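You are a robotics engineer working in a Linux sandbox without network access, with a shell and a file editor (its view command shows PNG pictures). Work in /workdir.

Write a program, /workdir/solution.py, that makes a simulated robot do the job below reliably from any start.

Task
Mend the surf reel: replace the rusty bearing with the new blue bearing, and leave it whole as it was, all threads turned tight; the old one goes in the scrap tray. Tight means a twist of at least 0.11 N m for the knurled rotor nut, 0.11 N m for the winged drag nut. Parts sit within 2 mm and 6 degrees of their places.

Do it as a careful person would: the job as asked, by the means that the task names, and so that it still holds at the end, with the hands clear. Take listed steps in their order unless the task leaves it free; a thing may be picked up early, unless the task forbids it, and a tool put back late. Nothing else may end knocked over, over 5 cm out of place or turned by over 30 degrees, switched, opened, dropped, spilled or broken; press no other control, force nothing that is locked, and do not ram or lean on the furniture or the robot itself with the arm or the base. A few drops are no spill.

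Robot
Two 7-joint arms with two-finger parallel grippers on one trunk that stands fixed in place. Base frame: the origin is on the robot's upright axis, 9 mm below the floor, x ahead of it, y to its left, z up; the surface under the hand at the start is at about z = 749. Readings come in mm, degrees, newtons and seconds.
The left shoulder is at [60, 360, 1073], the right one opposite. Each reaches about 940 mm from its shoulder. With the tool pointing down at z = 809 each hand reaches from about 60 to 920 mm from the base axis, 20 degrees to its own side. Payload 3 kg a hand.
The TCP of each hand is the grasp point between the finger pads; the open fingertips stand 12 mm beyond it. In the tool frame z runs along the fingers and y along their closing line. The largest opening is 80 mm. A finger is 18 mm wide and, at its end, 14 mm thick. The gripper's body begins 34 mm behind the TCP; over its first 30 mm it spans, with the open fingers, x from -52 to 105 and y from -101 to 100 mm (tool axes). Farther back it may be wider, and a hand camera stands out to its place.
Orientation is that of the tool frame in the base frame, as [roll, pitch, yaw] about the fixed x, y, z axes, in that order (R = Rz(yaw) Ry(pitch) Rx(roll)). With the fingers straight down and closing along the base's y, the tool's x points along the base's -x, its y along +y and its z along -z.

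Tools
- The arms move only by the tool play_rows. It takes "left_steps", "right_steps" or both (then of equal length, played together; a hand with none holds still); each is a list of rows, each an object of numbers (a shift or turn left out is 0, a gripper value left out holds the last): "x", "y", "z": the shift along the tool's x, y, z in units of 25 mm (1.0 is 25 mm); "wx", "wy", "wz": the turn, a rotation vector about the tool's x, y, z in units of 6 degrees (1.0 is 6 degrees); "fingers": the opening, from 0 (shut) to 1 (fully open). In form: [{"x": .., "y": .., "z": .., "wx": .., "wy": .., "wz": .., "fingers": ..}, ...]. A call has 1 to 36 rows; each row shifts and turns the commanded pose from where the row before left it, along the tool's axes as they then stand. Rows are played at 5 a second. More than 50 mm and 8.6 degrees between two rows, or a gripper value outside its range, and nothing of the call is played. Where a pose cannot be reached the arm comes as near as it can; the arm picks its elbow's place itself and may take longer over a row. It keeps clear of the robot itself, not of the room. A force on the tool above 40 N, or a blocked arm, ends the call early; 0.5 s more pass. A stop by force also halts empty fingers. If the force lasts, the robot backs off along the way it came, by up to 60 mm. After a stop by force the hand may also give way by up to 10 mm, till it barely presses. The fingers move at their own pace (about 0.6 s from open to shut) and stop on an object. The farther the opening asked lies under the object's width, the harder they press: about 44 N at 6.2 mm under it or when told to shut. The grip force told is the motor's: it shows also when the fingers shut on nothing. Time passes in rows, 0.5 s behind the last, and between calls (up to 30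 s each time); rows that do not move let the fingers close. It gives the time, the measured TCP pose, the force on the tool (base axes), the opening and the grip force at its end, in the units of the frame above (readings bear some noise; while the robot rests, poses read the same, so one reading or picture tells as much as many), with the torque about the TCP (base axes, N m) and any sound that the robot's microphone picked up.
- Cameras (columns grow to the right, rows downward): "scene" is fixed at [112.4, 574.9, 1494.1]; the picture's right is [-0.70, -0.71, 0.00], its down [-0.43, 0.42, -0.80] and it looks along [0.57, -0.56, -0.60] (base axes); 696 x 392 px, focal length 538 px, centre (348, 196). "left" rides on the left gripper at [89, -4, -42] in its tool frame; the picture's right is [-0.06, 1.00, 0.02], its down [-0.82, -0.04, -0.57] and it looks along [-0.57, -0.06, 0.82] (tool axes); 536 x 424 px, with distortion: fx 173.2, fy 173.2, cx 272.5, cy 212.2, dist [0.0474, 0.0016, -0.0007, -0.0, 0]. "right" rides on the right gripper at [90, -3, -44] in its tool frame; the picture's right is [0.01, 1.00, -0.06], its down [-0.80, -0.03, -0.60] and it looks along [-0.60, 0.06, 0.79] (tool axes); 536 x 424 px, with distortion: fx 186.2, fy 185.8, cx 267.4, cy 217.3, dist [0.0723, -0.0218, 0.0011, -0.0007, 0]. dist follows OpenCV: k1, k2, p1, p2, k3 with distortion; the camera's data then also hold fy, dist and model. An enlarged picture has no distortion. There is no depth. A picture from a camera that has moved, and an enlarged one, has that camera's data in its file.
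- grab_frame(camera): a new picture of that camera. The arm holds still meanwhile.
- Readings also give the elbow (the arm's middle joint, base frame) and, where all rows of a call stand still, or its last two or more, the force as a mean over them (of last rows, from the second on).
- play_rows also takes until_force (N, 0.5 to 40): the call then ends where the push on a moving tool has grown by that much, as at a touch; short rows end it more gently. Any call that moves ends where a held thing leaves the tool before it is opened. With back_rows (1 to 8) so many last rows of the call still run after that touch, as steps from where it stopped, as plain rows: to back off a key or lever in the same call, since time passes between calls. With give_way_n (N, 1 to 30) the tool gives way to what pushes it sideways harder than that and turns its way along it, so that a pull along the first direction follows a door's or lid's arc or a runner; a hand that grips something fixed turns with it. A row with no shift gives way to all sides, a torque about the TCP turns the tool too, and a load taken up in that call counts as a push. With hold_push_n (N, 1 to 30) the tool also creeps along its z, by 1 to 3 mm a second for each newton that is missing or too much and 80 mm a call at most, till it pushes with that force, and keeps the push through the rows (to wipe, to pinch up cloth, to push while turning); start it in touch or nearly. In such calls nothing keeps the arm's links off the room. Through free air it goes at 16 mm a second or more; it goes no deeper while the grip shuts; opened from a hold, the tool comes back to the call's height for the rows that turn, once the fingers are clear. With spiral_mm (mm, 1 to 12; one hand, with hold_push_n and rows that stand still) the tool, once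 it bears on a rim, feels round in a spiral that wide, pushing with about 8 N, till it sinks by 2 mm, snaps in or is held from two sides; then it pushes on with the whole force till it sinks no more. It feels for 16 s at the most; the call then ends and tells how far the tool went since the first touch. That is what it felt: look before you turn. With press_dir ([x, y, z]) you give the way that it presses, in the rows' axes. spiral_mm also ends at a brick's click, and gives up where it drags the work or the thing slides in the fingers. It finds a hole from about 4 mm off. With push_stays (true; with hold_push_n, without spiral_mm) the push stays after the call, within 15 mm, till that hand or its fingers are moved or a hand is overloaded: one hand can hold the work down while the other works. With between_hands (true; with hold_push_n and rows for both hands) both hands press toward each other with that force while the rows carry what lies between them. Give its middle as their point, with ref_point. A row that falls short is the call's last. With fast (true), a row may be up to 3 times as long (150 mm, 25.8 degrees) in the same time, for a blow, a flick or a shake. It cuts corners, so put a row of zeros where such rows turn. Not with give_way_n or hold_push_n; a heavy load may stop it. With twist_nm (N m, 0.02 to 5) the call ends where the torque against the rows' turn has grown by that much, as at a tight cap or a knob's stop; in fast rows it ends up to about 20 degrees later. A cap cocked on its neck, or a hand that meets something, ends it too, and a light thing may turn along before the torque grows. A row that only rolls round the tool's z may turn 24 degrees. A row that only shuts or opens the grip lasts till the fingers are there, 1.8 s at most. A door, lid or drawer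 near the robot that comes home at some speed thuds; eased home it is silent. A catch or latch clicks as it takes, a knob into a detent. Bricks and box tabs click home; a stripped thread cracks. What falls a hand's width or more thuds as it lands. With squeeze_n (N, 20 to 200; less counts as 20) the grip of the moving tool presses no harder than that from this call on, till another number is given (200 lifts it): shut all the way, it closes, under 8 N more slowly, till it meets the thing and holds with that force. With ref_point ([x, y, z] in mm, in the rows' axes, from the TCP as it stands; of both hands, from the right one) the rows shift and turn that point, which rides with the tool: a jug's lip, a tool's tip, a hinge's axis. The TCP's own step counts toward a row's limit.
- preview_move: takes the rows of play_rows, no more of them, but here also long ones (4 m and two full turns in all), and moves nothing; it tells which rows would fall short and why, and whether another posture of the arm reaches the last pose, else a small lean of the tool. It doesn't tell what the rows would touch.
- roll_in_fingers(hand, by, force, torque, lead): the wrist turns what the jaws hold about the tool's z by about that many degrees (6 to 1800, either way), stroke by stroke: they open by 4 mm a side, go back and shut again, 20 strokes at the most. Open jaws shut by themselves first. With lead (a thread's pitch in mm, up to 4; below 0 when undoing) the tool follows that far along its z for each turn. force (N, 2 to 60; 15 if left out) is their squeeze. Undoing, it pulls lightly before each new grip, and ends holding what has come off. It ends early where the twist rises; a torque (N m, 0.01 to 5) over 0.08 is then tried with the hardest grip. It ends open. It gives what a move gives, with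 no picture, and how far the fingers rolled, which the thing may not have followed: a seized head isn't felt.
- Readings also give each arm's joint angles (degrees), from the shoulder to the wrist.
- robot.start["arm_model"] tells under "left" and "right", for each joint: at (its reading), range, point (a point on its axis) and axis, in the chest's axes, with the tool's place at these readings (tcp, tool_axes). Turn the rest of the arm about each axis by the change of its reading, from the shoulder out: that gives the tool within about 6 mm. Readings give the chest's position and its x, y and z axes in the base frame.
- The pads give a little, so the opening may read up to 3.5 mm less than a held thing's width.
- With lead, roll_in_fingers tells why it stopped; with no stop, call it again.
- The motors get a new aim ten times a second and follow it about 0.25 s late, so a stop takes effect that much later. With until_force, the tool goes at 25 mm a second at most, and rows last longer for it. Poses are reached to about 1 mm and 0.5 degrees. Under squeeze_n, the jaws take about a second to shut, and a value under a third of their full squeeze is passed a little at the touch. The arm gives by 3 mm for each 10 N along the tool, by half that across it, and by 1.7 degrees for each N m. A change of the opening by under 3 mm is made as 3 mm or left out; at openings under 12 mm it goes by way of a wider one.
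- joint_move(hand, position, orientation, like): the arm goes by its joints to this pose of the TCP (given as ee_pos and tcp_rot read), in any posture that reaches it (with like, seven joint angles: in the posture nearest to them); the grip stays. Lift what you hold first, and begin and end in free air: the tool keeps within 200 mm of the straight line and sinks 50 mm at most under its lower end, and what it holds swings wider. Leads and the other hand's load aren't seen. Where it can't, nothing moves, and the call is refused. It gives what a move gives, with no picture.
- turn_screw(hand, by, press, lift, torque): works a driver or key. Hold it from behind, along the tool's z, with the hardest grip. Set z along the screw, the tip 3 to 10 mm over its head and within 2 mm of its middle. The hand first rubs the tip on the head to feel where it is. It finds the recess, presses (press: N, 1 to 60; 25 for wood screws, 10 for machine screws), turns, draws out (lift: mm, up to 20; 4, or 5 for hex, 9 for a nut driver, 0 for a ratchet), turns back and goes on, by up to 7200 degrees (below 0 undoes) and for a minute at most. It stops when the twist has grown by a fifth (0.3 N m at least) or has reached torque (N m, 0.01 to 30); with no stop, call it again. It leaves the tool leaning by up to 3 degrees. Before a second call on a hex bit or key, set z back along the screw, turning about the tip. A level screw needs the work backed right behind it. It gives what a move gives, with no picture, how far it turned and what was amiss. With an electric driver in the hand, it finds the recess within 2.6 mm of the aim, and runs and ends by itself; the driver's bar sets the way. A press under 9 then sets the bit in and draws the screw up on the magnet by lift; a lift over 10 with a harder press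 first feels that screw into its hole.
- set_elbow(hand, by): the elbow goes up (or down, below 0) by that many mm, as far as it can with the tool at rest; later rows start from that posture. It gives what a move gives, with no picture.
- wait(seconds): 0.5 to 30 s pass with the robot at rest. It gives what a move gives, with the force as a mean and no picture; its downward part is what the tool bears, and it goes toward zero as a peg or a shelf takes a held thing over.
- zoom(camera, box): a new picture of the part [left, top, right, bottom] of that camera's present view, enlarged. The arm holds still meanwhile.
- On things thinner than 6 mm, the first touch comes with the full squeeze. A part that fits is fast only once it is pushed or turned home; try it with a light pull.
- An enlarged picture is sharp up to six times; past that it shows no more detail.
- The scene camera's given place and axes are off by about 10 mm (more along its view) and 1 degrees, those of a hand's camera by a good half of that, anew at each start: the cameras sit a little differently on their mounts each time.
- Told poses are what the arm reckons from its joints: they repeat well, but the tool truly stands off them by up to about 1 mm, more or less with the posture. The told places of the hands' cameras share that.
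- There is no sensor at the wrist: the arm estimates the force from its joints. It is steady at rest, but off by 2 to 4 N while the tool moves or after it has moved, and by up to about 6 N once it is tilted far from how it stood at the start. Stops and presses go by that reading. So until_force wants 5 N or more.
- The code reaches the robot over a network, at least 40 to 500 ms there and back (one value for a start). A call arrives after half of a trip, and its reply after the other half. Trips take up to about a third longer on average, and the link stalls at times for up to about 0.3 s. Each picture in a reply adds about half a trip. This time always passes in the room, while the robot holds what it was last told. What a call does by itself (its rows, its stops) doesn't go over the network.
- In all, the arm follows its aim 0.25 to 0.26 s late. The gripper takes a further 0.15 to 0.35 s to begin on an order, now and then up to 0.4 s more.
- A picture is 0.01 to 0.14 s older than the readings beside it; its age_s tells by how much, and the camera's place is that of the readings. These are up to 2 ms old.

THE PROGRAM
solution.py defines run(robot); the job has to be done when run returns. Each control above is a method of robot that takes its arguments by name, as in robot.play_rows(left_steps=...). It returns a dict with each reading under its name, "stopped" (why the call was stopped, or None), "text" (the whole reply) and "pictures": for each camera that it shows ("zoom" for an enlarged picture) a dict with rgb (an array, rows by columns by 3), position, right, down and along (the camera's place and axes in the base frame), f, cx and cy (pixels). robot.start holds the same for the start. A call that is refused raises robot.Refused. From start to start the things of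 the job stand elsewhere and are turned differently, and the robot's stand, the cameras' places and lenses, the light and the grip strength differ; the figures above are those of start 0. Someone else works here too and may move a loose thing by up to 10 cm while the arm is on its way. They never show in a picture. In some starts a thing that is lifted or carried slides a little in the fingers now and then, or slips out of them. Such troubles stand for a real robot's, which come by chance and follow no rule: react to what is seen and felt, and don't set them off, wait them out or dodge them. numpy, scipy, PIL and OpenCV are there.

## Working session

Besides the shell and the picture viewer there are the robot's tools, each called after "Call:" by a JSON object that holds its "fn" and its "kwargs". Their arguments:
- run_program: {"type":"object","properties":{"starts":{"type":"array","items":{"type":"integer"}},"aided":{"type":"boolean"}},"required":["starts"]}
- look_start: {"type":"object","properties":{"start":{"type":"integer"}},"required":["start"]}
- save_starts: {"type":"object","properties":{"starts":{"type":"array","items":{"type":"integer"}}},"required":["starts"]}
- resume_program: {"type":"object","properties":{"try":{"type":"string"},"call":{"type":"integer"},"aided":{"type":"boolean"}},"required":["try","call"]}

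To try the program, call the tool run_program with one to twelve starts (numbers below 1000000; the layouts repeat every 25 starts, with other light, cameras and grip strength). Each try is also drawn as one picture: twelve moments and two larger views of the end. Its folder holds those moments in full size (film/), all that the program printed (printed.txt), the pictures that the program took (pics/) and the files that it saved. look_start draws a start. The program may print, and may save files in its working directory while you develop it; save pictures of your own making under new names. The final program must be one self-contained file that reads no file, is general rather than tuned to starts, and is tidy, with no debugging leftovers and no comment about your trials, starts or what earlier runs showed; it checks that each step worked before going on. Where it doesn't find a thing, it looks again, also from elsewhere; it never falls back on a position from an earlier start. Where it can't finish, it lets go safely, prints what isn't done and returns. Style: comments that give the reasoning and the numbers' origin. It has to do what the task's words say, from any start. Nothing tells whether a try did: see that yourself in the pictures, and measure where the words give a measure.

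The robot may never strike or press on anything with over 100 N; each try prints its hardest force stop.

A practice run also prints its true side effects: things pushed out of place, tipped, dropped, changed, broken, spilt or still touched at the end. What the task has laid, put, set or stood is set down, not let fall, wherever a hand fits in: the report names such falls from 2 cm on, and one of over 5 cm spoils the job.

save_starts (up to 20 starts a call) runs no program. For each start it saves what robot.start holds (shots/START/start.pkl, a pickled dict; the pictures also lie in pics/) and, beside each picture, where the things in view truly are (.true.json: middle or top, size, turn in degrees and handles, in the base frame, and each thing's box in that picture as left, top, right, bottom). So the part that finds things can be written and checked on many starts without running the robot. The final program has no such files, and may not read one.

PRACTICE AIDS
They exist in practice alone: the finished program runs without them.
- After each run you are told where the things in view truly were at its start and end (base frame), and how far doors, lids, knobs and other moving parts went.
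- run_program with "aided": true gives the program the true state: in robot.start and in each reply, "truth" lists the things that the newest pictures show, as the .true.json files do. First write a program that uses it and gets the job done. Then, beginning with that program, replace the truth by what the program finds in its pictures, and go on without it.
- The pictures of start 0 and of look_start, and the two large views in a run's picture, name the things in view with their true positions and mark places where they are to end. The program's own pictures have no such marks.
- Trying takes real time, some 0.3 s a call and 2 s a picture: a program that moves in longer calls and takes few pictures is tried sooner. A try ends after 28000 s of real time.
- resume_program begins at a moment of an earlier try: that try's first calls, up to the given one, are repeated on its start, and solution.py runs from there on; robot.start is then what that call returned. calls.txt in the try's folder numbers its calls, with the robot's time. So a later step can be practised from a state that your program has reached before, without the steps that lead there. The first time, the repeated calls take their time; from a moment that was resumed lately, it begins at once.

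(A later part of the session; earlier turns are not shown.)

```bash
cd /workdir && cat dev/g_bench.py
```

```text
def hand_hull(opening):
    """Points on the underside of the fingers, palm, side box, camera and wrist, in tool axes."""
    gap = opening / 2
    slabs = [(-9, 9, gap, gap + 14, 12), (-12, 12, gap, gap + 26, -15), (-34, 34, 0, 101, -34),
             (-52, -34, 0, 45, -40), (34, 105, 0, 26, -36), (-55, 55, 0, 55, -130)]
    return np.array([(x, side * y, z) for x0, x1, y0, y1, z in slabs for side in (1, -1)
                     for x in np.linspace(x0, x1, 2 + int((x1 - x0) / 15))
                     for y in np.linspace(y0, y1, 2 + int((y1 - y0) / 15))])


def clearance(points, posts):
    """The least distance of the points from upright cylinders (x, y, top, radius)."""
    aside = np.linalg.norm(points[:, None, :2] - posts[:, :2], axis=-1) - posts[:, 3]
    return np.maximum(aside, points[:, None, 2] - posts[:, 2]).min()


def busy_cells(view, cells):
    """Where the table isn't bare: any edge in the picture, or no picture."""
    shade = np.log(cv2.GaussianBlur(view.colours(cells), (0, 0), 1.0) + 20)
    edges = np.hypot(*np.gradient(shade, axis=(0, 1))).max(-1)
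    return ~(edges < max(0.028, 5 * np.nanpercentile(edges, 25)))


class Bench:
    """The table round the reel: finding things on it, picking them up and setting them down.
    The first of the hands works; the other helps with what lies beyond its reach."""

    def __init__(self, hands, axis, facing, parts):
        self.hands, self.hand = hands, hands[0]
        self.axis, self.facing, self.parts = axis, facing, parts
        self.tray = self.held = None
        self.cells = self.room = None

    def near_reel(self, behind, left):
        return self.axis + behind * heading(self.facing) + left * heading(self.facing + 90)

    # ----- Moving -----

    def use(self, hand):
        if hand is not self.hand:
            self.rise()
            self.hand.stand_aside()
            self.hand = hand

    def hand_for(self, place, rather=None):
        tcp = at_height(place, self.axis[2] + CRUISE + 12)
        able = [hand for hand in (rather or self.hands[0], *self.hands) if hand.reaches(tcp, attitude(0))]
        return able[0] if able else min(self.hands, key=lambda hand: np.linalg.norm(tcp - hand.shoulder))

    def rise(self):
        hand = self.hand
        hand.move(at_height(hand.aim, max(hand.aim[2], self.axis[2] + CRUISE)))

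    def travel(self, goal, yaw, lean=0.0, point=None, opening=None):
        """Up, across above the reel, and down to the goal; False if something is in the way down."""
        hand = self.hand
        point = hand.point if point is None else point
        cruise = self.axis[2] + CRUISE
        above = at_height(goal, max(goal[2], cruise)) - attitude(yaw, lean) @ point
        for _ in range(3):
            hand.point = TCP  # a straight line of the TCP stays in reach, one of the point may not
            top = at_height(hand.aim, max(hand.aim[2], cruise - (hand.axes @ point)[2]))
            legs = [(top, hand.yaw, hand.lean)] * 2 if top[2] > hand.aim[2] + 1 else []
            if abs(lean - hand.lean) > 10:  # turning while it leans would take the wrist out of reach
                legs += [(top, hand.yaw, 0), (above, yaw, 0)]
            arrived = hand.follow(legs + [(above, yaw, lean)])
            hand.point = point
            if arrived:
                if opening is not None:
                    hand.open(opening)
                return goal[2] >= cruise or hand.feel(goal, force=12, step=5)
        raise Stuck(f"the {hand.side} arm can't get to {goal.round()}")

    # ----- Looking -----

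    def look_down(self, place, height, yaw=0.0):
        self.travel(self.hand.towards(place + height * UP), yaw, point=TIPS)

    def look_round(self, target, radius):
        """Two close views from opposite sides. What is left of the camera's error cancels between them."""
        hand = self.hand
        first, second = sorted(hand.yaws(-180, 0), key=lambda yaw: abs(yaw - hand.yaw))
        self.look_down(target, max(128, self.axis[2] + CRUISE - target[2]), first)
        view = hand.close_up(target, radius)
        hand.roll(second - first)
        return [view, hand.close_up(target, radius)]

    def survey(self):
        """Look over the table from in front of the reel and note how much bare room each spot has."""
        self.look_down(self.near_reel(-140, 0), 350)
        view = self.hand.picture()
        self.cells = level_grid(self.axis, 400, 2.5)
        bare = ~busy_cells(view, self.cells)
        self.room = 2.5 * cv2.distanceTransform(bare.astype(np.uint8), cv2.DIST_L2, 5)
        return view

    def patches(self, near):
        """Take the camera over the table patch by patch, the nearest first, then again from another side."""
        places = [self.near_reel(behind, left) for behind in (-240, -90, 60) for left in (-300, -150, 0, 150, 300)]
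        for yaw in (0, -90):
            for place in sorted(places, key=lambda place: np.linalg.norm(place - near)):
                try:
                    self.look_down(place, 260, yaw * self.hand.sign)
                except Stuck:
                    continue
                yield place

    def sight(self, part, guess, hand):
        """Take a close look at the guess and note the part's place if it is there."""
        guess = at_height(guess, self.axis[2])
        self.use(self.hand_for(guess, hand))
        views = self.look_round(guess + part.ring[2] * UP, part.radius + 25)
        (one, score), (other, other_score) = (spot_ring(view, part, guess, 25) for view in views)
        if min(score, other_score) < 0.45 or np.linalg.norm(one - other) > (12 if self.hand.fix.any() else 45):
            return False
        part.place = (one + other) / 2
        if part.direction:
            part.angle = part.direction(views, part.place)
        return True

    def locate(self, part, hand=None):
        if part.place is not None and self.sight(part, part.place, hand):
            return
        for patch in self.patches(self.near_reel(-60, 0) if part.place is None else part.place):
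            guess, score = spot_ring(self.hand.close_up(patch, 110), part, patch, 110)
            if score > 0.3 and self.sight(part, guess, hand):
                return
        raise Stuck(f"the {part.name} wasn't found")

    def locate_tray(self):
        guess = spot_tray(self.survey(), self.axis, 450) if self.tray is None else self.tray
        if guess is not None and self.sight_tray(guess):
            return
        for patch in self.patches(self.axis):
            guess = spot_tray(self.hand.picture(), patch, 250)
            if guess is not None and self.sight_tray(guess):
                return
        raise Stuck("the scrap tray wasn't found")

    def sight_tray(self, guess):
        self.look_down(guess, 220)
        self.tray = spot_tray(self.hand.picture(), guess, 200)
        return self.tray is not None

    # ----- Handling -----

    def posts(self, but, with_tray=True):
        """Everything known to stand on the table, as cylinders for `clearance`."""
        things = [(self.near_reel(behind, left), top, radius) for behind, left, top, radius in (
            (0, 0, 178, 43), (55, 0, 80, 25), (97, 0, 112, 22), (45, 58, 45, 21),  # reel, stem, post, crank
            (5, 0, 8, 56), (65, 0, 8, 56))]  # base plate
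        things += [(p.place, p.height, p.radius) for p in self.parts if p.place is not None and p is not but]
        if with_tray and self.tray is not None:
            things.append((self.tray, 22, 62))
        return np.array([(*place[:2], self.axis[2] + top, radius) for place, top, radius in things])

    def best_yaws(self, part, foot, with_tray=True):
        """Yaws for gripping the part at `foot`, those first that leave the hand most room and turn it least."""
        hand = self.hand
        low, high = hand.yaws(-180, 90)
        if part.lean:
            usual, turns = hand.side_yaw(foot), range(-30, 31, 15)
        else:
            usual, turns = wrapped(part.angle), range(-360, 361, 180 if part.direction else 15)
        posts, hull = self.posts(part, with_tray), hand_hull(part.opening) - part.foot_in_tool()

        def merit(yaw):
            beside = foot - self.cells[0, 0] + np.outer((1, -1), heading(yaw + 90)) * (part.opening / 2 + 17)
            i, j = np.clip(np.round(beside[:, :2] / 2.5).astype(int), 0, len(self.room) - 1).T
            return (min(clearance(foot + hull @ attitude(yaw).T, posts), 15) + min(*self.room[i, j], 5) / 2
                    - abs(yaw - (0 if part.direction else usual)) / 60)

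        return sorted((usual + turn for turn in turns if part.lean or low <= usual + turn <= high),
                      key=merit, reverse=True)

    def free_spot(self, part, taker):
        """The nearest bare spot in front of the reel, with its yaw, where the held part can be left for `taker`."""
        hand = self.hand
        spots, room = self.cells[::4, ::4].reshape(-1, 3), self.room[::4, ::4].ravel()
        ahead = (self.axis - spots) @ heading(self.facing)
        needs = max(part.radius, part.opening / 2 + 14) + 10
        spots = spots[(room > needs) & (ahead > 100) & (ahead < 290)]
        posts, hull = self.posts(part), hand_hull(part.opening)
        for spot in spots[np.argsort(np.linalg.norm(spots - self.near_reel(-120, 40 * taker.sign), axis=1))]:
            yaw = hand.side_yaw(spot) if hand.lean < -5 else 0.0
            axes = attitude(yaw, hand.lean)
            tcp = spot - axes @ hand.point
            if (hand.reaches(tcp + CRUISE * UP, axes) and self.hand_for(spot, taker) is taker
                    and clearance(spot[None], posts) > needs + 12 and clearance(tcp + hull @ axes.T, posts) > 12):
                return spot, yaw
        raise Stuck(f"there is no room on the table for the {part.name}")

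    def pick(self, part, foot, yaw, squeeze=200):
        """Grip the part that stands at `foot`; the hand's point is then its foot."""
        hand = self.hand
        above = foot + UP * (part.height - part.rise + 17)
        if not self.travel(above, yaw, part.lean, part.foot_in_tool(), part.opening):
            return False
        hand.settle(above, 0.6)
        if not hand.feel(foot, force=10) and hand.place[2] > foot[2] + 1.5:
            return False
        hand.settle(foot, 0.6)
        if not hand.grip(part, squeeze):
            hand.open(part.opening)
            return False
        # The jaws centre it between them; along them it stays where it stood.
        hand.point = np.where((1, 0, 1), hand.axes.T @ (foot - hand.tcp), hand.point)
        self.held = part
        return True

    def lower(self, part, spot, yaw):
        """Stand the held part on the spot and let go of it; False, still holding it, if something is in the way."""
        hand = self.hand
        if self.travel(spot + 12 * UP, yaw, hand.lean):
            hand.feel(spot - UP, force=8, step=2)
        if hand.place[2] > spot[2] + 8 and hand.holds(part):
            return False
        part.place, part.angle, self.held = spot, yaw, None
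        return True

    def set_down(self, part, taker):
        """Stand the held part on a free spot. False if it left the fingers on the way."""
        for _ in range(TRIES):
            spot, yaw = self.free_spot(part, taker)
            if self.lower(part, spot, yaw):
                arrived = self.hand.holds(part)
                self.hand.open(part.opening)
                return arrived
            self.room[np.linalg.norm(self.cells - spot, axis=-1) < 80] = 0  # something has been put there
        raise Stuck(f"the {part.name} can't be set down")

    def fetch(self, part, taker):
        """Get the part into the taker's fingers; if it lies too far off, the other hand brings it nearer."""
        failed = []
        for _ in range(TRIES + 2):
            self.locate(part, taker)
            yaws = self.best_yaws(part, part.place)
            yaw = next((yaw for yaw in yaws if failed.count(yaw) < 2), yaws[0])
            if not self.pick(part, part.place, yaw):
                failed.append(yaw)
            elif self.hand is taker:
                return
            else:
                self.set_down(part, taker)
        raise Stuck(f"the {part.name} can't be picked up")

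    def scrap(self, part):
        for _ in range(TRIES):
            self.locate_tray()
            hand = self.hand_for(self.tray)
            self.fetch(part, hand)
            foot = hand.point
            self.locate_tray()  # it may have been moved meanwhile
            hand.point = foot
            floor = self.tray + 4 * UP
            if self.hand_for(floor, hand) is hand and self.lower(part, floor, self.best_yaws(part, floor, False)[0]):
                hand.open(part.opening)
            else:
                self.set_down(part, hand)
            self.locate(part, hand)
            self.locate_tray()
            if np.linalg.norm((part.place - self.tray)[:2]) < 46:  # outside it would be 51 mm off at least
                return self.use(self.hands[0])
        raise Stuck(f"the {part.name} isn't in the scrap tray")
```

```bash
cd /workdir && cat dev/h_job.py
```

```text
class Repair:
    """The steps on the reel, as its leaflet shows them."""

    def __init__(self, robot):
        self.robot = robot
        self.hands = [Hand(robot, "left"), Hand(robot, "right")]
        self.drag_nut = Part("drag nut", 17, 18.8, 156.7, (0, 16.9, 4), black, 24.5, 6.2, 30, direction=wing_angle)
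        self.spool = Part("spool", 28.5, 49, 107.8, (3.4, 27.2, 48.7), pale, 51, 54, 70)
        self.shim = Part("shim", 11, 5, 127, (3.3, 10.9, 4.5), red, 12.7, 20.5, 30)
        self.gear = Part("clicker gear", 8, 6, 121, (3.2, 7.8, 6), pale, 12.8, 14.2, 24)
        self.rotor_nut = Part("rotor nut", 10.5, 13, 106, (5.3, 10.3, 13), yellow, 21, 19.1, 27)
        self.rotor = Part("rotor", 40, 56, 84, (5.5, 22.7, 22), black, 59, 7, 16, direction=rotor_angle)
        self.retainer = Part("retainer", 16.5, 10, 91, (5.4, 16.2, 10), pale, 3, 32.3, 43, (-6, 0, 12), -35)
        self.old = Part("rusty bearing", 11, 11, 88, (5.2, 10.9, 11), rusty, 15, 20.7, 32)
        self.new = Part("blue bearing", 11, 11, 88, (6.4, 9.1, 11), blue, 15, 20.7, 32)
        self.hand = self.bench = self.axis = None
        self.wing = self.slack = None
        self.nut_turns = THREAD

    def on_axis(self, height):
        return self.axis + height * UP

    @property
    def level(self):
        """Height of the hand's point above the table."""
        return self.hand.place[2] - self.axis[2]

    @property
    def between_arms(self):
        """The yaw at which the fingers pass between the rotor's arms."""
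        return self.bench.facing - 90 * self.hand.sign

    # ----- Finding things -----

    def find_reel(self):
        views = [View(picture) for picture in self.robot.start["pictures"].values()]
        for foot, _ in reel_candidates(views, 742.0):
            self.hands.sort(key=lambda hand: np.linalg.norm(foot - hand.shoulder))
            self.hand = self.hands[0]
            self.hands[1].stand_aside()
            seen = self.measure_reel(foot + FLANGE_RIM * UP)
            if seen:
                self.axis, self.slack, self.wing, facing = seen
                self.rotor.hold = (0, -35.3 * self.hand.sign, 0)  # by the arm on this hand's side
                self.bench = Bench(self.hands, self.axis, facing, [
                    self.drag_nut, self.spool, self.shim, self.gear, self.rotor_nut, self.rotor, self.retainer,
                    self.old, self.new])
                return
        raise Stuck("the reel wasn't found")

    def measure_reel(self, guess):
        """The reel's foot, the turns that its drag nut is short of tight, and the directions
        of that nut's wing and of the rotor; None if it isn't at the guess."""
        hand = self.hand
        views = []
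        for point, height, yaw, lean in (
                (TCP, 135, 0, 0), (TCP, 135, -90 * hand.sign, 0), (CAMERA, 160, hand.side_yaw(guess), -35),
                (TCP, 135, -180 * hand.sign, 0), (CAMERA, 150, -180 * hand.sign, 0),
                (CAMERA, 260, -180 * hand.sign, 0)):
            hand.point = point
            hand.move(guess + height * UP, yaw, lean)
            views.append(hand.close_up(guess, 50 if views else 70))
            seen, match = spot_flange(views[-1], guess, 35)
            if match < 0.5:
                return None
            if len(views) == 1:
                guess = seen
        fix, flange, nut, misfit = calibrate(views, guess)
        if misfit > 0.3:
            return None
        hand.fix = fix
        foot = at_height(nut, flange[2] - FLANGE_RIM)
        slack = float(np.clip(nut[2] - flange[2] - 4.9, 0, THREAD))  # the rims are 4.9 mm apart when tight
        return foot, slack, wing_angle(views, nut - 5 * UP), wrapped(rotor_angle(views, foot + self.rotor.seat * UP))

    def feel_shaft(self):
        """The camera places the reel to a millimetre or so, touch does better: the shut fingers
        rest on the bared shaft, then they pinch it from two sides, which draws the hand onto it."""
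        hand, top = self.hand, self.on_axis(SHAFT_TOP)
        self.bench.travel(top + 4 * UP, self.bench.facing, point=TIPS, opening=0)
        if not hand.press(9, top[2] - 4):
            raise Stuck("the shaft isn't where the reel was seen")
        self.axis[2] = hand.place[2] - SHAFT_TOP
        hand.move(top + 3 * UP)
        hand.open(16)
        for yaw in (self.bench.facing, self.between_arms):
            hand.move(self.on_axis(SHAFT_TOP - 12), yaw)
            if hand.grip(replace(self.shim, width=6)):
                closing = heading(yaw + 90)
                self.axis += closing * (closing @ (hand.place - self.axis))
            hand.open(16)

    def find_things(self):
        self.bench.locate_tray()
        self.bench.locate(self.new)

    def yaw_on_reel(self, part):
        if part.lean:
            return self.hand.side_yaw(self.axis)
        if part is self.drag_nut:
            return self.hand.yaws(-180, 0)[1]
        if part is self.rotor_nut:
            return self.between_arms + 45
        if part in (self.shim, self.gear):
            return self.between_arms
        if part is self.rotor and abs(wrapped(self.hand.yaw - part.angle)) > 90:
            return self.bench.facing - 180 * self.hand.sign
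        return self.bench.facing

    # ----- The rotor and its nut -----

    def square_rotor(self, within=2):
        """The rotor spins freely and the fingers brush it; turn it back to how it stood. Gives its direction."""
        hand, facing = self.hand, self.bench.facing
        foot = self.on_axis(self.rotor.seat)
        for _ in range(TRIES + 3):
            error = wrapped(rotor_angle(self.bench.look_round(self.on_axis(140), 48), foot) - facing)
            if abs(error) < within:
                return facing + error
            turn = float(np.clip(-error, -60, 60))
            halfway = facing + wrapped(error + turn / 2 + 30 * hand.sign, 180) - 30 * hand.sign
            nearer = np.sign(heading(halfway + 90) @ (hand.shoulder - foot))
            if self.bench.pick(replace(self.rotor, hold=(0, -35.3 * nearer, 0)), foot, halfway - turn / 2, 20):
                hand.move(hand.aim, halfway + turn / 2, turn=4)
                hand.open(self.rotor.opening)
        raise Stuck("the rotor can't be turned back")

    def nut_strokes(self, way, **options):
        """Turn the rotor nut stroke by stroke, anticlockwise for way +1, yielding the angle of each.
        The palm meets the shaft before upright fingers reach the seated nut. Leaning by 25 degrees
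        they get down to 115.3 mm, and the rotor's arms leave them a quarter turn."""
        hand, nut = self.hand, self.rotor_nut
        yaws = [yaw for yaw in self.between_arms + way * np.arange(-44, 45, 2)
                if hand.reaches(self.on_axis(130), attitude(yaw, 25))]
        grip, clear = self.on_axis(116), self.on_axis(118.5)
        if not yaws or not self.bench.travel(self.on_axis(145), self.between_arms, 25, np.array([5.0, 0, 12]), 25):
            raise Stuck("the fingers don't get to the rotor nut")
        hand.settle(self.on_axis(145), 0.5)
        if not hand.feel(clear):
            raise Stuck("the fingers don't get down to the rotor nut")
        misses = 0
        while misses < 3:
            hand.follow([(clear, hand.yaw, 25), (clear, yaws[0], 25), (clear, yaws[0], 25), (grip, yaws[0], 25)])
            start = hand.yaw
            if hand.grip(nut):
                hand.move(grip, yaws[-1], **options)
            turned = abs(hand.yaw - start) * hand.holds(nut)
            misses = 0 if turned else misses + 1
            hand.open(25)
            yield turned

    def leave_nut(self):
        hand = self.hand
        hand.follow([(self.on_axis(118.5), yaw, 25) for yaw in (hand.yaw, self.between_arms)])

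    # ----- Taking apart -----

    def take_off(self, part, grip=None):
        """Take the part off the reel and stand it on the table."""
        self.bench.survey()
        lifted = False
        for _ in range(TRIES):
            if grip() if grip else self.bench.pick(part, self.on_axis(part.seat), self.yaw_on_reel(part)):
                lifted = True
                if self.lift_off(part) and self.bench.set_down(part, self.hand):
                    return
                self.hand.open(part.opening)
            elif lifted:  # it slipped out, and not back down the shaft
                return self.bench.locate(part)
        raise Stuck(f"the {part.name} won't come off")

    def lift_off(self, part):
        above = at_height(self.hand.place, self.axis[2] + SHAFT_TOP + 6)
        return self.hand.feel(above, force=12, step=5) and self.hand.holds(part)

    def undo_drag_nut(self):
        hand, nut = self.hand, self.drag_nut
        low, high = hand.yaws(-180, 0)
        if not self.bench.pick(nut, self.on_axis(nut.seat + self.slack), low + self.wing, squeeze=25):
            return False
        turns = self.slack
        while True:
            stroke = high - hand.yaw
            hand.roll(stroke, np.clip(THREAD - turns, 0, stroke / 360))
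            turns += stroke / 360
            if turns > THREAD + 0.4:
                return hand.grip(nut)
            hand.open(42)
            hand.roll(low - hand.yaw)
            hand.settle(self.on_axis(nut.seat + min(turns, THREAD)), 0.8)
            if not hand.grip(nut, squeeze=25):
                return False

    def undo_rotor_nut(self):
        nut = self.rotor_nut
        for _, turned in zip(range(50), self.nut_strokes(+1)):
            self.nut_turns -= turned / 360
            if self.nut_turns < -0.1:
                break
        self.nut_turns = 1.0  # should it not come off
        self.leave_nut()
        return self.bench.pick(nut, self.on_axis(nut.seat + THREAD - 0.6), self.between_arms)

    def grip_rotor(self):
        return self.bench.pick(self.rotor, self.on_axis(self.rotor.seat), self.square_rotor(within=15))

    def pull_old_bearing(self):
        hand, old = self.hand, self.old
        yaw = hand.side_yaw(self.axis)
        self.bench.travel(self.on_axis(PINION_TOP + 15), yaw, -40, CORNER, 28)
        hand.settle(self.on_axis(PINION_TOP + 15), 0.5)
        hand.feel(self.on_axis(NECK_TOP + 3))
        if hand.feel(self.on_axis(NECK_TOP - 5), force=6, step=1) or abs(self.level - NECK_TOP) > 2.5:
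            raise Stuck("the fingers don't get down to the rusty bearing")
        bottom = self.level + 0.3
        way = 1
        for rise, pull in ((5, 4.0), (34, 8.0)):
            hand.open(28)
            hand.move(self.on_axis(bottom), yaw - 20 * way, -40)
            hand.settle(self.on_axis(bottom), 0.5)
            if not hand.grip(old):
                hand.open(28)
                return self.bench.pick(old, self.on_axis(PINION_TOP), self.bench.facing)
            for _ in range(14):
                hand.move(self.on_axis(self.level + pull), yaw + 20 * way, turn=4)
                way = -way
                if self.level > bottom + rise or not hand.holds(old):
                    break
        return True

    # ----- Putting together -----

    def put_on(self, part, rests_at=None):
        """Fetch the part and lower it down the shaft till it rests; the hand still holds it."""
        hand = self.hand
        rests_at = rests_at or part.seat
        above = self.on_axis(SHAFT_TOP + 3)
        for _ in range(TRIES):
            self.bench.fetch(part, hand)
            yaw = self.yaw_on_reel(part)
            if self.bench.travel(above, yaw, part.lean):
                self.inspect(part)
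                hand.settle(above)
                if hand.feel(self.on_axis(max(SHAFT_TOP - 6, rests_at - 1.2)), force=6, step=1.5):
                    hand.feel(self.on_axis(rests_at - 1.2))
            if not hand.holds(part):  # it slipped out, perhaps down the shaft
                self.bench.pick(part, self.on_axis(rests_at), yaw)
            if hand.holds(part) and self.level < rests_at + 1.5:
                part.place = None
                return
            if self.lift_off(part):
                self.bench.set_down(part, hand)
        raise Stuck(f"the {part.name} won't go on")

    def refit(self, part):
        self.put_on(part)
        self.hand.open(part.opening)

    def fit_new_bearing(self):
        hand, new = self.hand, self.new
        self.put_on(new, PINION_TOP)
        yaw = hand.yaw
        for twist, depth in ((-30, 4.5), (0, 5), (-30, 5.5), (0, 5.5)):
            hand.move(self.on_axis(PINION_TOP - depth), yaw + twist * hand.sign, 0)
        hand.move(self.on_axis(self.level))
        hand.open(new.opening)
        top = new.seat + new.height
        self.bench.travel(self.on_axis(PINION_TOP + 15), hand.side_yaw(self.axis), -40, CORNER, 14)
        hand.settle(self.on_axis(PINION_TOP + 15), 0.5)
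        if not hand.press(33, self.axis[2] + top - 3) or self.level > top + 1.2:
            raise Stuck("the blue bearing won't go home")

    def fit_rotor_nut(self):
        hand, nut = self.hand, self.rotor_nut
        self.put_on(nut, nut.seat + THREAD)
        hand.roll(-90, -0.6)
        hand.open(nut.opening)
        turns, stops = 0.25, 0
        for _, turned in zip(range(60), self.nut_strokes(-1, twist_nm=0.14)):
            turns += turned / 360
            stops = stops + 1 if 0 < turned < 40 else 0
            if stops >= 3 and turns > THREAD:
                break
        else:
            raise Stuck("the rotor nut doesn't get tight")
        self.leave_nut()
        next(self.nut_strokes(-1))
        self.leave_nut()

    def fit_drag_nut(self):
        hand, nut = self.hand, self.drag_nut
        self.put_on(nut, nut.seat + THREAD)
        low, high = hand.yaws(-180, 0)
        hand.grip(nut, squeeze=20)
        turned = 0.0
        while hand.width < nut.width + 1.8:
            if turned > (THREAD + 2) * 360:
                raise Stuck("the drag nut doesn't get tight")
            if hand.yaw < low + 1:
                hand.open(42)
                hand.roll(high - hand.yaw)
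                hand.point = nut.foot_in_tool()
                hand.settle(self.on_axis(nut.seat + max(THREAD - turned / 360, 0)), 0.8)
                if not hand.grip(nut, squeeze=20):
                    raise Stuck("the drag nut can't be gripped")
            stroke = min(hand.yaw - low, max(15, THREAD * 360 - 15 - turned))
            hand.roll(-stroke, -stroke / 360)
            turned += stroke
        hand.open(44)

    def check_reel(self):
        self.bench.rise()
        seen = self.measure_reel(self.on_axis(FLANGE_RIM))
        if not seen:
            raise Stuck("the reel doesn't look as it did")
        foot, slack, _, facing = seen
        if np.linalg.norm(foot - self.axis) > 1.5 or slack > 0.6 or abs(wrapped(facing - self.bench.facing)) > 6:
            raise Stuck("a part doesn't sit as it did")

    def steps(self):
        return [
            ("find the reel", self.find_reel),
            ("find the blue bearing and the scrap tray", self.find_things),
            ("take off the drag nut", lambda: self.take_off(self.drag_nut, self.undo_drag_nut)),
            ("take off the spool", lambda: self.take_off(self.spool)),
            ("feel the shaft", self.feel_shaft),
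            ("take off the shim", lambda: self.take_off(self.shim)),
            ("take off the clicker gear", lambda: self.take_off(self.gear)),
            ("take off the rotor nut", lambda: self.take_off(self.rotor_nut, self.undo_rotor_nut)),
            ("take off the rotor", lambda: self.take_off(self.rotor, self.grip_rotor)),
            ("take off the retainer", lambda: self.take_off(self.retainer)),
            ("take off the rusty bearing", lambda: self.take_off(self.old, self.pull_old_bearing)),
            ("put the rusty bearing in the scrap tray", lambda: self.bench.scrap(self.old)),
            ("fit the blue bearing", self.fit_new_bearing),
            ("refit the retainer", lambda: self.refit(self.retainer)),
            ("refit the rotor", lambda: self.refit(self.rotor)),
            ("refit and tighten the rotor nut", self.fit_rotor_nut),
            ("turn the rotor back", self.square_rotor),
            ("refit the clicker gear", lambda: self.refit(self.gear)),
            ("refit the shim", lambda: self.refit(self.shim)),
            ("refit the spool", lambda: self.refit(self.spool)),
            ("refit and tighten the drag nut", self.fit_drag_nut),
            ("check the reel", self.check_reel),
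        ]
```

```bash
cd /workdir && cat dev/d_fit.py dev/e_reel.py dev/f_part.py
```

```text
def spokes(count):
    angles = np.arange(count) * 2 * math.pi / count
    return np.stack([np.cos(angles), np.sin(angles), np.zeros(count)], -1)


def level_grid(middle, reach, pitch):
    steps = np.arange(-round(reach / pitch), round(reach / pitch) + 1) * pitch
    x, y = np.meshgrid(steps, steps, indexing="ij")
    return middle + np.stack([x, y, np.zeros_like(x)], -1)


def rim_pixels(view, middle, radius, wall, span, step=0):
    """Edge pixels within `span` mm of the outline of an upright disc whose top is at `middle`,
    and how far under that top each lies: where the wall faces the camera the outline is its foot.
    `step` is +1 or -1 where it's known to get brighter or darker outwards."""
    outward = spokes(120)
    drop = np.where(outward @ (view.eye - middle) > radius, wall, 0.0)
    offsets = np.linspace(-span, span, 2 * round(span / 0.08) + 1)
    points = (middle - drop[:, None] * UP)[:, None] + outward[:, None] * (radius + offsets)[:, None]
    slope = np.gradient(cv2.GaussianBlur(view.colours(points), (0, 1), 2.0), axis=1)
    strength = np.nan_to_num(step * slope.sum(-1) if step else np.linalg.norm(slope, axis=-1))
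    best = np.clip(strength.argmax(1), 1, len(offsets) - 2)
    before, peak, after = (strength[np.arange(len(best)), best + k] for k in (-1, 0, 1))
    clear = (peak > np.maximum(before, after)) & (peak > 0.3 * np.median(peak))
    between = 0.5 * (after - before) / np.maximum(2 * peak - before - after, 1e-6)  # the parabola's top
    found = radius + offsets[best] + between * (offsets[1] - offsets[0])
    return view.project(middle - drop[:, None] * UP + outward * found[:, None])[clear], drop[clear]


def rim_misfit(view, pixels, drop, middle, radius):
    return np.linalg.norm((view.on_level(pixels, middle[2] - drop) - middle)[:, :2], axis=1) - radius


def spot_flange(view, guess, reach):
    """Middle of the spool's pale flange round the black drag nut, and how well it matches (0 to 1)."""
    grid = level_grid(guess, reach + 30, 0.5)
    grey = view.colours(grid).mean(-1)
    grey = np.nan_to_num(grey, nan=np.nanmedian(grey))
    radius = np.linalg.norm(level_grid(TCP, 30, 0.5), axis=-1)
    pattern = np.select([radius < 17, radius < 27.5], [0.0, 1.0], 0.35).astype(np.float32)
    match = cv2.matchTemplate(grey, pattern, cv2.TM_CCOEFF_NORMED)
    i, j = np.unravel_index(match.argmax(), match.shape)
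    return grid[i + 60, j + 60], float(match[i, j])


def ramp(value, low, high):
    return np.clip(np.nan_to_num((value - low) / (high - low)), 0, 1)


def reel_likeness(view, feet):
    """How much the picture looks like the whole reel standing at each of these places (0 to 1):
    orange skirt, teal line, pale flange, black nut."""
    toward = (view.eye - feet) * (1, 1, 0)
    toward /= np.linalg.norm(toward, axis=-1, keepdims=True) + 1e-6
    aside = np.cross(UP, toward)

    def band(radius, height, angles):
        ways = [toward * math.cos(a) + aside * math.sin(a) for a in np.radians(angles)]
        return np.array([view.colours(feet + radius * way + height * UP) for way in ways]) + 4

    skirt, line = band(28, 124, (-30, 0, 30)), band(25, 146, (-30, 0, 30))
    flange, nut = band(23, 157, (-100, -50, 0, 50, 100)), band(8, 162, (0, 120, 240))
    orange = ramp((skirt[..., 0] - skirt[..., 1:].max(-1)) / skirt.sum(-1), 0.05, 0.18).mean(0)
    teal = ramp(np.minimum(line[..., 1] - line[..., 0], 3 * (line[..., 1] - 0.9 * line[..., 2]))
                / line.sum(-1), 0.02, 0.12).mean(0)
    ring = ramp(flange.min(-1) / nut.max(-1).mean(0), 1.1, 2.0).mean(0)
    return ((orange + 0.1) * (teal + 0.3) * (ring + 0.1) / 1.573).astype(np.float32)


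def reel_candidates(views, table):
    """Likely places of the reel's foot, the best first. The cameras disagree by a
    centimetre or two, so each one's evidence is spread that far before they are added."""
    feet = level_grid(np.array([600.0, 0.0, table]), 480, 4)
    maps = [reel_likeness(view, feet) for view in views]
    votes = sum(cv2.GaussianBlur(cv2.dilate(m, np.ones((7, 7))), (0, 0), 2.5) for m in maps)
    found = []
    while len(found) < 3 and votes.max() > 0.3:
        best = np.unravel_index(votes.argmax(), votes.shape)
        found.append((feet[best], votes.max()))
        votes[np.linalg.norm(feet - feet[best], axis=-1) < 70] = 0
    return found


def calibrate(views, guess):
    """The hand camera's error, and the middles of the spool's flange and of the drag nut's disc.
    Both rims must come out at one place from every view."""
    spread = np.repeat([6.0, 0.6], 3)  # how far the told camera pose may be off
    pixels = [view.project(spot_flange(view, guess, 30)[0]) for view in views]

    def middles_apart(q):
        for view in views:
            view.correct(q[:6])
        return np.concatenate([(view.on_level(pixel, q[8]) - q[6:])[:2] for view, pixel in zip(views, pixels)]
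                              + [q[:6] / spread, (q[8:] - guess[2]) / 20])

    def rims_apart(q):
        misfits = [0.1 * q[:6] / spread]
        for view, (flange, nut) in zip(views, rims):
            view.correct(q[:6])
            misfits += [rim_misfit(view, *flange, q[6:9], q[12]), rim_misfit(view, *nut, q[9:12], q[13])]
        return np.concatenate(misfits)

    q = least_squares(middles_apart, np.r_[np.zeros(6), guess]).x
    q = np.r_[q, q[6:] + 5.5 * UP, 27.3, 16.9]
    for span in (3.0, 1.5, 0.8):
        rims = []
        for view in views:
            view.correct(q[:6])
            edge, drop = rim_pixels(view, q[6:9], q[12], 1.0, span, -1)
            far = drop == 0  # the flange's near side shows two edges close together
            rims.append(((edge[far], drop[far]), rim_pixels(view, q[9:12], q[13], 4.6, span, +1)))
        fit = least_squares(rims_apart, q, loss="cauchy", f_scale=span / 4)
        q = fit.x
    rims_apart(q)
    return q[:6], q[6:9], q[9:12], float(np.median(abs(fit.fun)))


def heading(degrees):
    return np.array([math.cos(math.radians(degrees)), math.sin(math.radians(degrees)), 0.0])


def wing_angle(views, foot):
    """Direction of the drag nut's wing (0 to 180). It is black on black, but its edges stand
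    out once the picture is averaged along them."""
    along, across = np.meshgrid(np.arange(-13, 13.1, 0.5), np.arange(-5.5, 5.6, 0.2), indexing="ij")

    def sharpness(angle):
        points = foot + 18.8 * UP + along[..., None] * heading(angle) + across[..., None] * heading(angle + 90)
        return sum(np.nansum(np.diff(np.median(np.log(view.colours(points).sum(-1) + 20), axis=0)) ** 2)
                   for view in views)

    return float(max(range(180), key=sharpness))


def rotor_angle(views, foot):
    """Direction of the rotor's bail. The dark tops of its two arms give the angle, the bright wire the side."""
    ring = spokes(16)
    arms = np.vstack([ring * (6.0, 3.1, 0) + (0, side * 35.0, 56) for side in (1, -1)])
    outward = 0.8 * np.vstack([ring, ring])
    wire = np.array([heading(a) for a in range(-70, 71, 5)])

    def brightness(points, angle):
        turned = foot + Rotation.from_euler("z", angle, degrees=True).apply(points)
        return np.array([np.log(view.colours(turned).mean(-1) + 10) for view in views])

    def arm_edges(angle):
        step = brightness(arms + outward, angle) - brightness(arms - outward, angle)
        return np.nansum(np.minimum(np.maximum(step, -0.5 * step), 0.5))

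    def wire_gleam(angle):
        inside, on, outside = (brightness(wire * r + (51 + 5 * wire[:, :1]) * UP, angle) for r in (36.5, 38.7, 41))
        return np.nansum(np.minimum(abs(on - inside), 0.3) + np.minimum(abs(on - outside), 0.3))

    angles = np.arange(-90, 90, 0.5)
    scores = np.array([arm_edges(angle) for angle in angles])
    angle = angles[sum(np.roll(scores, k) for k in range(-2, 3)).argmax()]
    return float(max((angle, angle + 180), key=wire_gleam))


# How well a pixel has a colour (0 to 1). The picture's median brightness counts as 1,
# and the limits leave room for the cameras' colour casts.

def blue(r, g, b):
    return ramp((b - r) / (b + r), 0.12, 0.3) * ramp(b / g, 1.05, 1.25)


def red(r, g, b):
    return ramp(r / np.maximum(g, b), 1.4, 1.9)


def rusty(r, g, b):
    return ramp(r / g, 1.1, 1.3) * ramp(g / b, 1.05, 1.25)


def yellow(r, g, b):
    return ramp((r - b) / (r + b), 0.2, 0.34) * ramp(g / r, 0.5, 0.62)


def pale(r, g, b):
    return ramp(np.min([r, g, b], 0) / np.max([r, g, b], 0), 0.55, 0.72) * ramp(g, 0.5, 0.75)


def black(r, g, b):
    return ramp(np.max([r, g, b], 0), 0.85, 0.65)


def spot_ring(view, part, guess, reach):
    """The foot, within `reach` of the guess, at which the picture best shows the part's ring, and how
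    well (0 to 1). Edges count by their direction alone: steel on the grey table has next to no contrast."""
    inner, outer, height = part.ring
    pitch = 0.5
    feet = level_grid(guess, reach + outer + 2, pitch)
    image = cv2.GaussianBlur(view.colours(feet + height * UP), (0, 0), 0.8)
    along_x, along_y = np.gradient(np.log(image + 20), axis=(0, 1))
    edges = np.nan_to_num(((along_x + 1j * along_y) ** 2).sum(-1))  # squared, so that either sign counts
    edges /= abs(edges) + 0.03 ** 2
    shares = (image + 4) / (np.median(view.rgb) + 4)
    coloured = part.colour(*np.moveaxis(shares, -1, 0))

    offsets = level_grid(TCP, outer + 2, pitch) @ (1, 1j, 0)
    radius = abs(offsets)

    def summed(values, weights):
        return cv2.filter2D(values.astype(np.float32), -1, weights.astype(np.float32),
                            borderType=cv2.BORDER_CONSTANT)

    def circle(size):
        weights = np.exp(-((radius - size) / 0.6) ** 2)
        outward = weights / weights.sum() * np.exp(2j * np.angle(offsets))
        return np.maximum(summed(edges.real, outward.real) + summed(edges.imag, outward.imag), 0)

    band = (radius > inner + 0.6) & (radius < outer - 0.6)
    rims = np.sqrt(circle(outer) * circle(inner or outer))
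    score = rims * summed(coloured, band / band.sum()) ** 2 * (abs(feet - guess).max(-1) < reach)
    top = np.maximum(score - 0.8 * score.max(), 0) + 1e-12
    top *= np.linalg.norm(feet - feet[np.unravel_index(score.argmax(), score.shape)], axis=-1) < 2
    return np.tensordot(top, feet, 2) / top.sum(), float(score.max())


def spot_tray(view, guess, reach):
    """Middle of the yellow tray (100 by 80 mm, its rim 22 mm up), or None."""
    grid = level_grid(guess, reach, 2)
    mask = yellow(*np.moveaxis(view.colours(grid + 20 * UP) + 4, -1, 0)) > 0.7
    mask = cv2.morphologyEx(mask.astype(np.uint8), cv2.MORPH_CLOSE, np.ones((3, 3)))
    fits = []
    for outline in cv2.findContours(mask, cv2.RETR_EXTERNAL, cv2.CHAIN_APPROX_SIMPLE)[0]:
        (j, i), sides, _ = cv2.minAreaRect(outline)
        misfit = abs(2 * np.sort(sides) - (80, 100)).sum()
        if misfit < 35 and cv2.contourArea(outline) > 0.7 * np.prod(sides):
            fits.append((misfit, i, j))
    return grid[0, 0] + 2 * np.array([*min(fits)[1:], 0]) if fits else None
```

```bash
cd /workdir && for f in z_log z_trace e1 e2 e3 lib; do echo "#### $f"; cat dev/$f.py; done; ls runs | tail -40; nproc; free -g
```

```text
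#### z_log
# ---------------- development logging ----------------
import pickle as _pk
_LOG = {"n": 0, "tag": ""}
def _save(hand, view, kind, target=None):
    p = dict(view.picture); p["rgb"] = cv2.imencode(".png", np.asarray(p["rgb"], np.uint8))[1].tobytes()
    d = dict(picture=p, kind=kind, target=target, tag=_LOG["tag"], tcp=hand.tcp, axes=hand.axes, yaw=hand.yaw, lean=hand.lean,
             width=hand.width, side=hand.side, fix=hand.fix, truth=hand.reply.get("truth"), clock=hand.reply.get("clock"))
    _pk.dump(d, open("v%03d_%s.pkl" % (_LOG["n"], _LOG["tag"].replace(" ", "-")), "wb")); _LOG["n"] += 1
_cu, _pi = Hand.close_up, Hand.picture
def _close_up(self, target, radius):
    v = _cu(self, target, radius); _save(self, v, "zoom", np.array(target)); return v
def _picture(self):
    v = _pi(self); _save(self, v, "plain"); return v
Hand.close_up, Hand.picture = _close_up, _picture
#### z_trace
# ---------------- development trace ----------------
np.set_printoptions(precision=1, suppress=True, linewidth=200)
_TR = open("trace.txt", "w"); _S = {"job": None, "calls": 0}
def _t(*a): print(*a, file=_TR, flush=True)
def _state(h):
    j = _S["job"]; ax = j.axis if j is not None and j.axis is not None else np.zeros(3)
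    return f"#{_S['calls']} t={h.reply['clock']} {h.side[0]} at={h.place-ax} y={h.yaw:.0f} l={h.lean:.0f} w={h.width} g={h.read('grasp_force'):.0f} F={h.read('contact_force')} Tz={h.read('torque')[2]} j={h.read('joint angles')[[2,3,5,6]].round()} err={h.place-h.aim} nud={h.nudge}"
def _wrap(cls, name, depth):
    f = getattr(cls, name)
    def g(self, *a, **k):
        r = f(self, *a, **k)
        h = self if isinstance(self, Hand) else self.hand
        args = [x.name if isinstance(x, Part) else round(x, 1) for x in a if isinstance(x, (Part, int, float))]
        if h is not None: _t(" " * depth + name, *args, "->", r if not isinstance(r, (list, View, tuple)) else "..", _state(h))
        return r
    setattr(cls, name, g)
for _n in ("move", "roll", "feel", "grip", "settle", "press"): _wrap(Hand, _n, 4)
for _n in ("travel", "pick", "set_down", "fetch", "lower", "sight", "sight_tray"): _wrap(Bench, _n, 2)
class _Robot:
    def __init__(s, r): s.r = r; s.start = r.start; s.Refused = r.Refused
    def __getattr__(s, n):
        f = getattr(s.r, n)
        def g(**k):
            _S["calls"] += 1; r = f(**k)
            known = ('clock', 'left_', 'right_', 'chest ', 'left joints', 'right joints', 'stops so far')
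            if n == "play_rows":
                for l in r["text"].split("\n"):
                    if not l.startswith(known): _t("      |", l[:200])
                    if "heard" in l or "left the tool" in l: print("!!", r["clock"], _LOG["tag"], l[:70])
            if n in ("zoom", "grab_frame"): _note(r)
            return r
        return g
_SEEN = {}
def _note(r):
    names = [t["name"] for t in r.get("truth") or []]
    for t in r.get("truth") or []:
        if names.count(t["name"]) > 1 or "pawl" in t["name"]: continue
        c = np.array(t.get("centre") or t.get("top")); old = _SEEN.get(t["name"]); _SEEN[t["name"]] = c
        j = _S["job"]; ax = j.axis if j.axis is not None else np.zeros(3)
        if old is None or np.linalg.norm(c - old) > 1.9: _t("   TRUTH", r.get("clock"), t["name"], None if old is None else old - ax, "->", c - ax, t.get("yaw"), t.get("tilt"))
_sr = spot_ring
def spot_ring(view, part, guess, reach):
    f, s = _sr(view, part, guess, reach); _t("   ring", part.name, f - _S["job"].axis, round(s, 2)); return f, s
def _truth(job, hand=None):
    h = hand or job.hand; out = {}
    for cam in (h.side, "scene"):
        for t in job.robot.grab_frame(camera=cam).get("truth") or []: out.setdefault(t["name"], t)
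    return out
#### e1
def inspect(self,part):
    t=_LOG['tag'];_LOG['tag']='hand '+part.name;self.hand.close_up(self.hand.place+UP*part.height/2,part.radius+12);_LOG['tag']=t
Repair.inspect=inspect
def _dump(job,k):
    b=job.bench
    _pk.dump(dict(k=k,calls=_S['calls'],job={a:v for a,v in vars(job).items() if isinstance(v,(float,int,np.ndarray))},
      parts={a:dict(place=v.place,angle=v.angle,hold=v.hold) for a,v in vars(job).items() if isinstance(v,Part)},
      hands=[(h.side,h.fix,h.yaw,h.lean,h.point,h.first_pose,{**h.first_picture,'rgb':None}) for h in job.hands],facing=b.facing,tray=b.tray),open('state%02d.pk'%k,'wb'))
def run(robot):
    job=_S['job']=Repair(_Robot(robot));out=[]
    try:
        for k,(name,step) in enumerate(job.steps()):
            _LOG['tag']='%02d '%k+name.split()[-1];_t('=====',k,name);step();_dump(job,k+1)
            out.append('%d:%.0f'%(k,job.hand.reply['clock']))
            if k==4: print('felt',job.axis)
            if k==1: print('axis',job.axis,'slack %.2f'%job.slack,job.wing,job.bench.facing,job.hand.side)
        print('ALL DONE')
    except Stuck as e: print('STUCK',name,e)
    print(*out)
    _LOG['tag']='end'
    job.bench.rise();job.bench.survey()
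#### e2
def run(robot):
    job=_S['job']=Repair(robot);h,o=job.hands;job.axis=ax=np.array([621.62, 60.39, 740.8])
    def look(tag):
        r=robot.grab_frame(camera=h.side)
        print(tag,h.place-ax,h.width,h.read('contact_force'),h.read('torque')*100,*[(t['name'][-8:],np.array(t['centre'])-ax,t.get('yaw'),t.get('tilt')) for t in r.get('truth') or [] if any(k in t['name'] for k in ('retainer','reel rotor','rusty'))])
    h.point=np.array([0,-35.3,59.])
    look('open');h.grip(job.rotor);look('grip')
    for k in range(8):
        h.move(h.aim+UP*1.5);look(k)
    h.move(h.aim+UP*20,step=2);look('up')
_I=Hand.__init__
def _init(self,robot,side):
    robot.start.setdefault('pictures',{});robot.start['pictures']=robot.start['pictures'] or {};robot.start['pictures'].setdefault(side,None);_I(self,robot,side)
Hand.__init__=_init
#### e3

def run(robot):
    job=_S['job']=Repair(_Robot(robot))
    rng=np.random.default_rng(int(abs(robot.start['left_ee_pos'][0])*100))
    NAMES={'drag nut':'winged drag nut','spool':'surf reel spool','shim':'red spool shim','clicker gear':'clicker gear','rotor nut':'knurled rotor nut','rotor':'surf reel rotor','retainer':'bearing retainer','rusty bearing':'rusty bearing','blue bearing':'blue bearing'}
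    def drop(b,part,taker):
        h=b.hand;spot,yaw=b.free_spot(part,taker)
        z=rng.uniform(70,170);lean=h.lean if h.lean<-5 or rng.random()<.35 else rng.uniform(15,48)
        h.follow([(at_height(h.aim,b.axis[2]+200),h.yaw,h.lean),(spot+220*UP,yaw,h.lean),(spot+220*UP,yaw,lean),(spot+z*UP,yaw,lean)])
        h.play([{'fingers':min(1,(h.width+8)/80)}]+[{}]*20)
        b.look_down(spot,350);t=_truth(job).get(NAMES[part.name])
        if t is None: print(part.name,'unseen');return True
        c=np.array(t['centre'],float);print(part.name,'z%.0f l%.0f'%(z,lean),'moved %.0f'%np.linalg.norm((c-spot)[:2]),'h%.0f'%(c[2]-b.axis[2]),'tilt',t.get('tilt'))
        if c[2]<600: return True
        part.place=at_height(c,b.axis[2]);_LOG['tag']='drop '+part.name
        patch=part.place+np.r_[rng.uniform(-75,75,2),0]
        b.look_down(patch,260);h.close_up(patch,110)
        b.look_round(c+np.r_[rng.uniform(-5,5,2),0],part.radius+25);_LOG['tag']='x'
        return True
    Bench.set_down=drop
    try:
        for k,(name,step) in enumerate(job.steps()[:11]):
            _t('=====',k,name);step()
            if k==1: a=job.axis.copy()
            if k==4: print('felt',job.axis-a)
        job.bench.fetch(job.new,job.hand);drop(job.bench,job.new,job.hand)
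    except Stuck as e: print('STUCK',name,e)
    _pk.dump(job.axis,open('axis.pk','wb'))
    job.bench.rise();job.hand.stand_aside()
#### lib
import glob,pickle,os,sys,json
import numpy as np,cv2
from PIL import Image
np.set_printoptions(precision=2,suppress=True,linewidth=170)
for _f in sorted(glob.glob('/workdir/dev/[a-h]_*.py')): exec(compile(open(_f).read(),_f,'exec'))
def load(f):
    d=pickle.load(open(f,'rb'));d['picture']['rgb']=cv2.imdecode(np.frombuffer(d['picture']['rgb'],np.uint8),1);d['view']=View(d['picture'],d['fix']);d['file']=f
    d['tr']={}
    for t in d['truth'] or []: d['tr'].setdefault(t['name'],t)
    return d
def loads(pat): return [load(f) for f in sorted(glob.glob('/workdir/runs/'+pat+'.pkl'))]
def sheet(ims,cols,w=268,out='/workdir/pics/m.png',labels=None):
    ims=[np.clip(np.nan_to_num(i),0,255).astype(np.uint8) for i in ims];ims=[i if i.ndim==3 else np.dstack([i]*3) for i in ims]
    h=int(ims[0].shape[0]*w/ims[0].shape[1]);ims=[cv2.resize(i,(w,h),interpolation=cv2.INTER_AREA if w<i.shape[1] else cv2.INTER_CUBIC) for i in ims]
    for i,l in zip(ims,labels or []): cv2.putText(i,str(l),(2,12),0,.45,(255,255,0),1)
    while len(ims)%cols: ims.append(ims[0]*0)
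    Image.fromarray(np.vstack([np.hstack(ims[i:i+cols]) for i in range(0,len(ims),cols)])).save(out)
def truth(n):
    o={}
    for f in glob.glob(f'/workdir/shots/{n}/**/*.true.json',recursive=True):
        d=json.load(open(f)); d=d if isinstance(d,list) else d.get('things',d)
        for t in d: o.setdefault(t['name'],t)
    return o
def start(n): return pickle.load(open(f'/workdir/shots/{n}/start.pkl','rb'))
def dots(im,view,P,col=(255,0,255)):
    for u,v in view.project(np.asarray(P).reshape(-1,3)):
        if 0<=u<im.shape[1]-1 and 0<=v<im.shape[0]-1: im[int(round(v)),int(round(u))]=col
    return im
class _R: start=start(1)
JOB=Repair(_R);PARTS={p.name:p for p in vars(JOB).values() if isinstance(p,Part)}
051_start4
051_start6
051_start7
051_start8
051_start9
052_start1
053_start0
053_start11
053_start2
053_start4
053_start6
053_start7
053_start8
053_start9
054_start0
054_start1
054_start10
054_start11
054_start2
054_start3
054_start4
054_start5
054_start6
054_start7
054_start8
054_start9
055_start25
055_start26
055_start27
055_start28
055_start29
055_start30
055_start31
055_start32
055_start33
055_start34
055_start35
055_start36
056_start10
057_start26
2
               total        used        free      shared  buff/cache   available
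Mem:               3           0           3           0           0           3
Swap:              0           0           0
```

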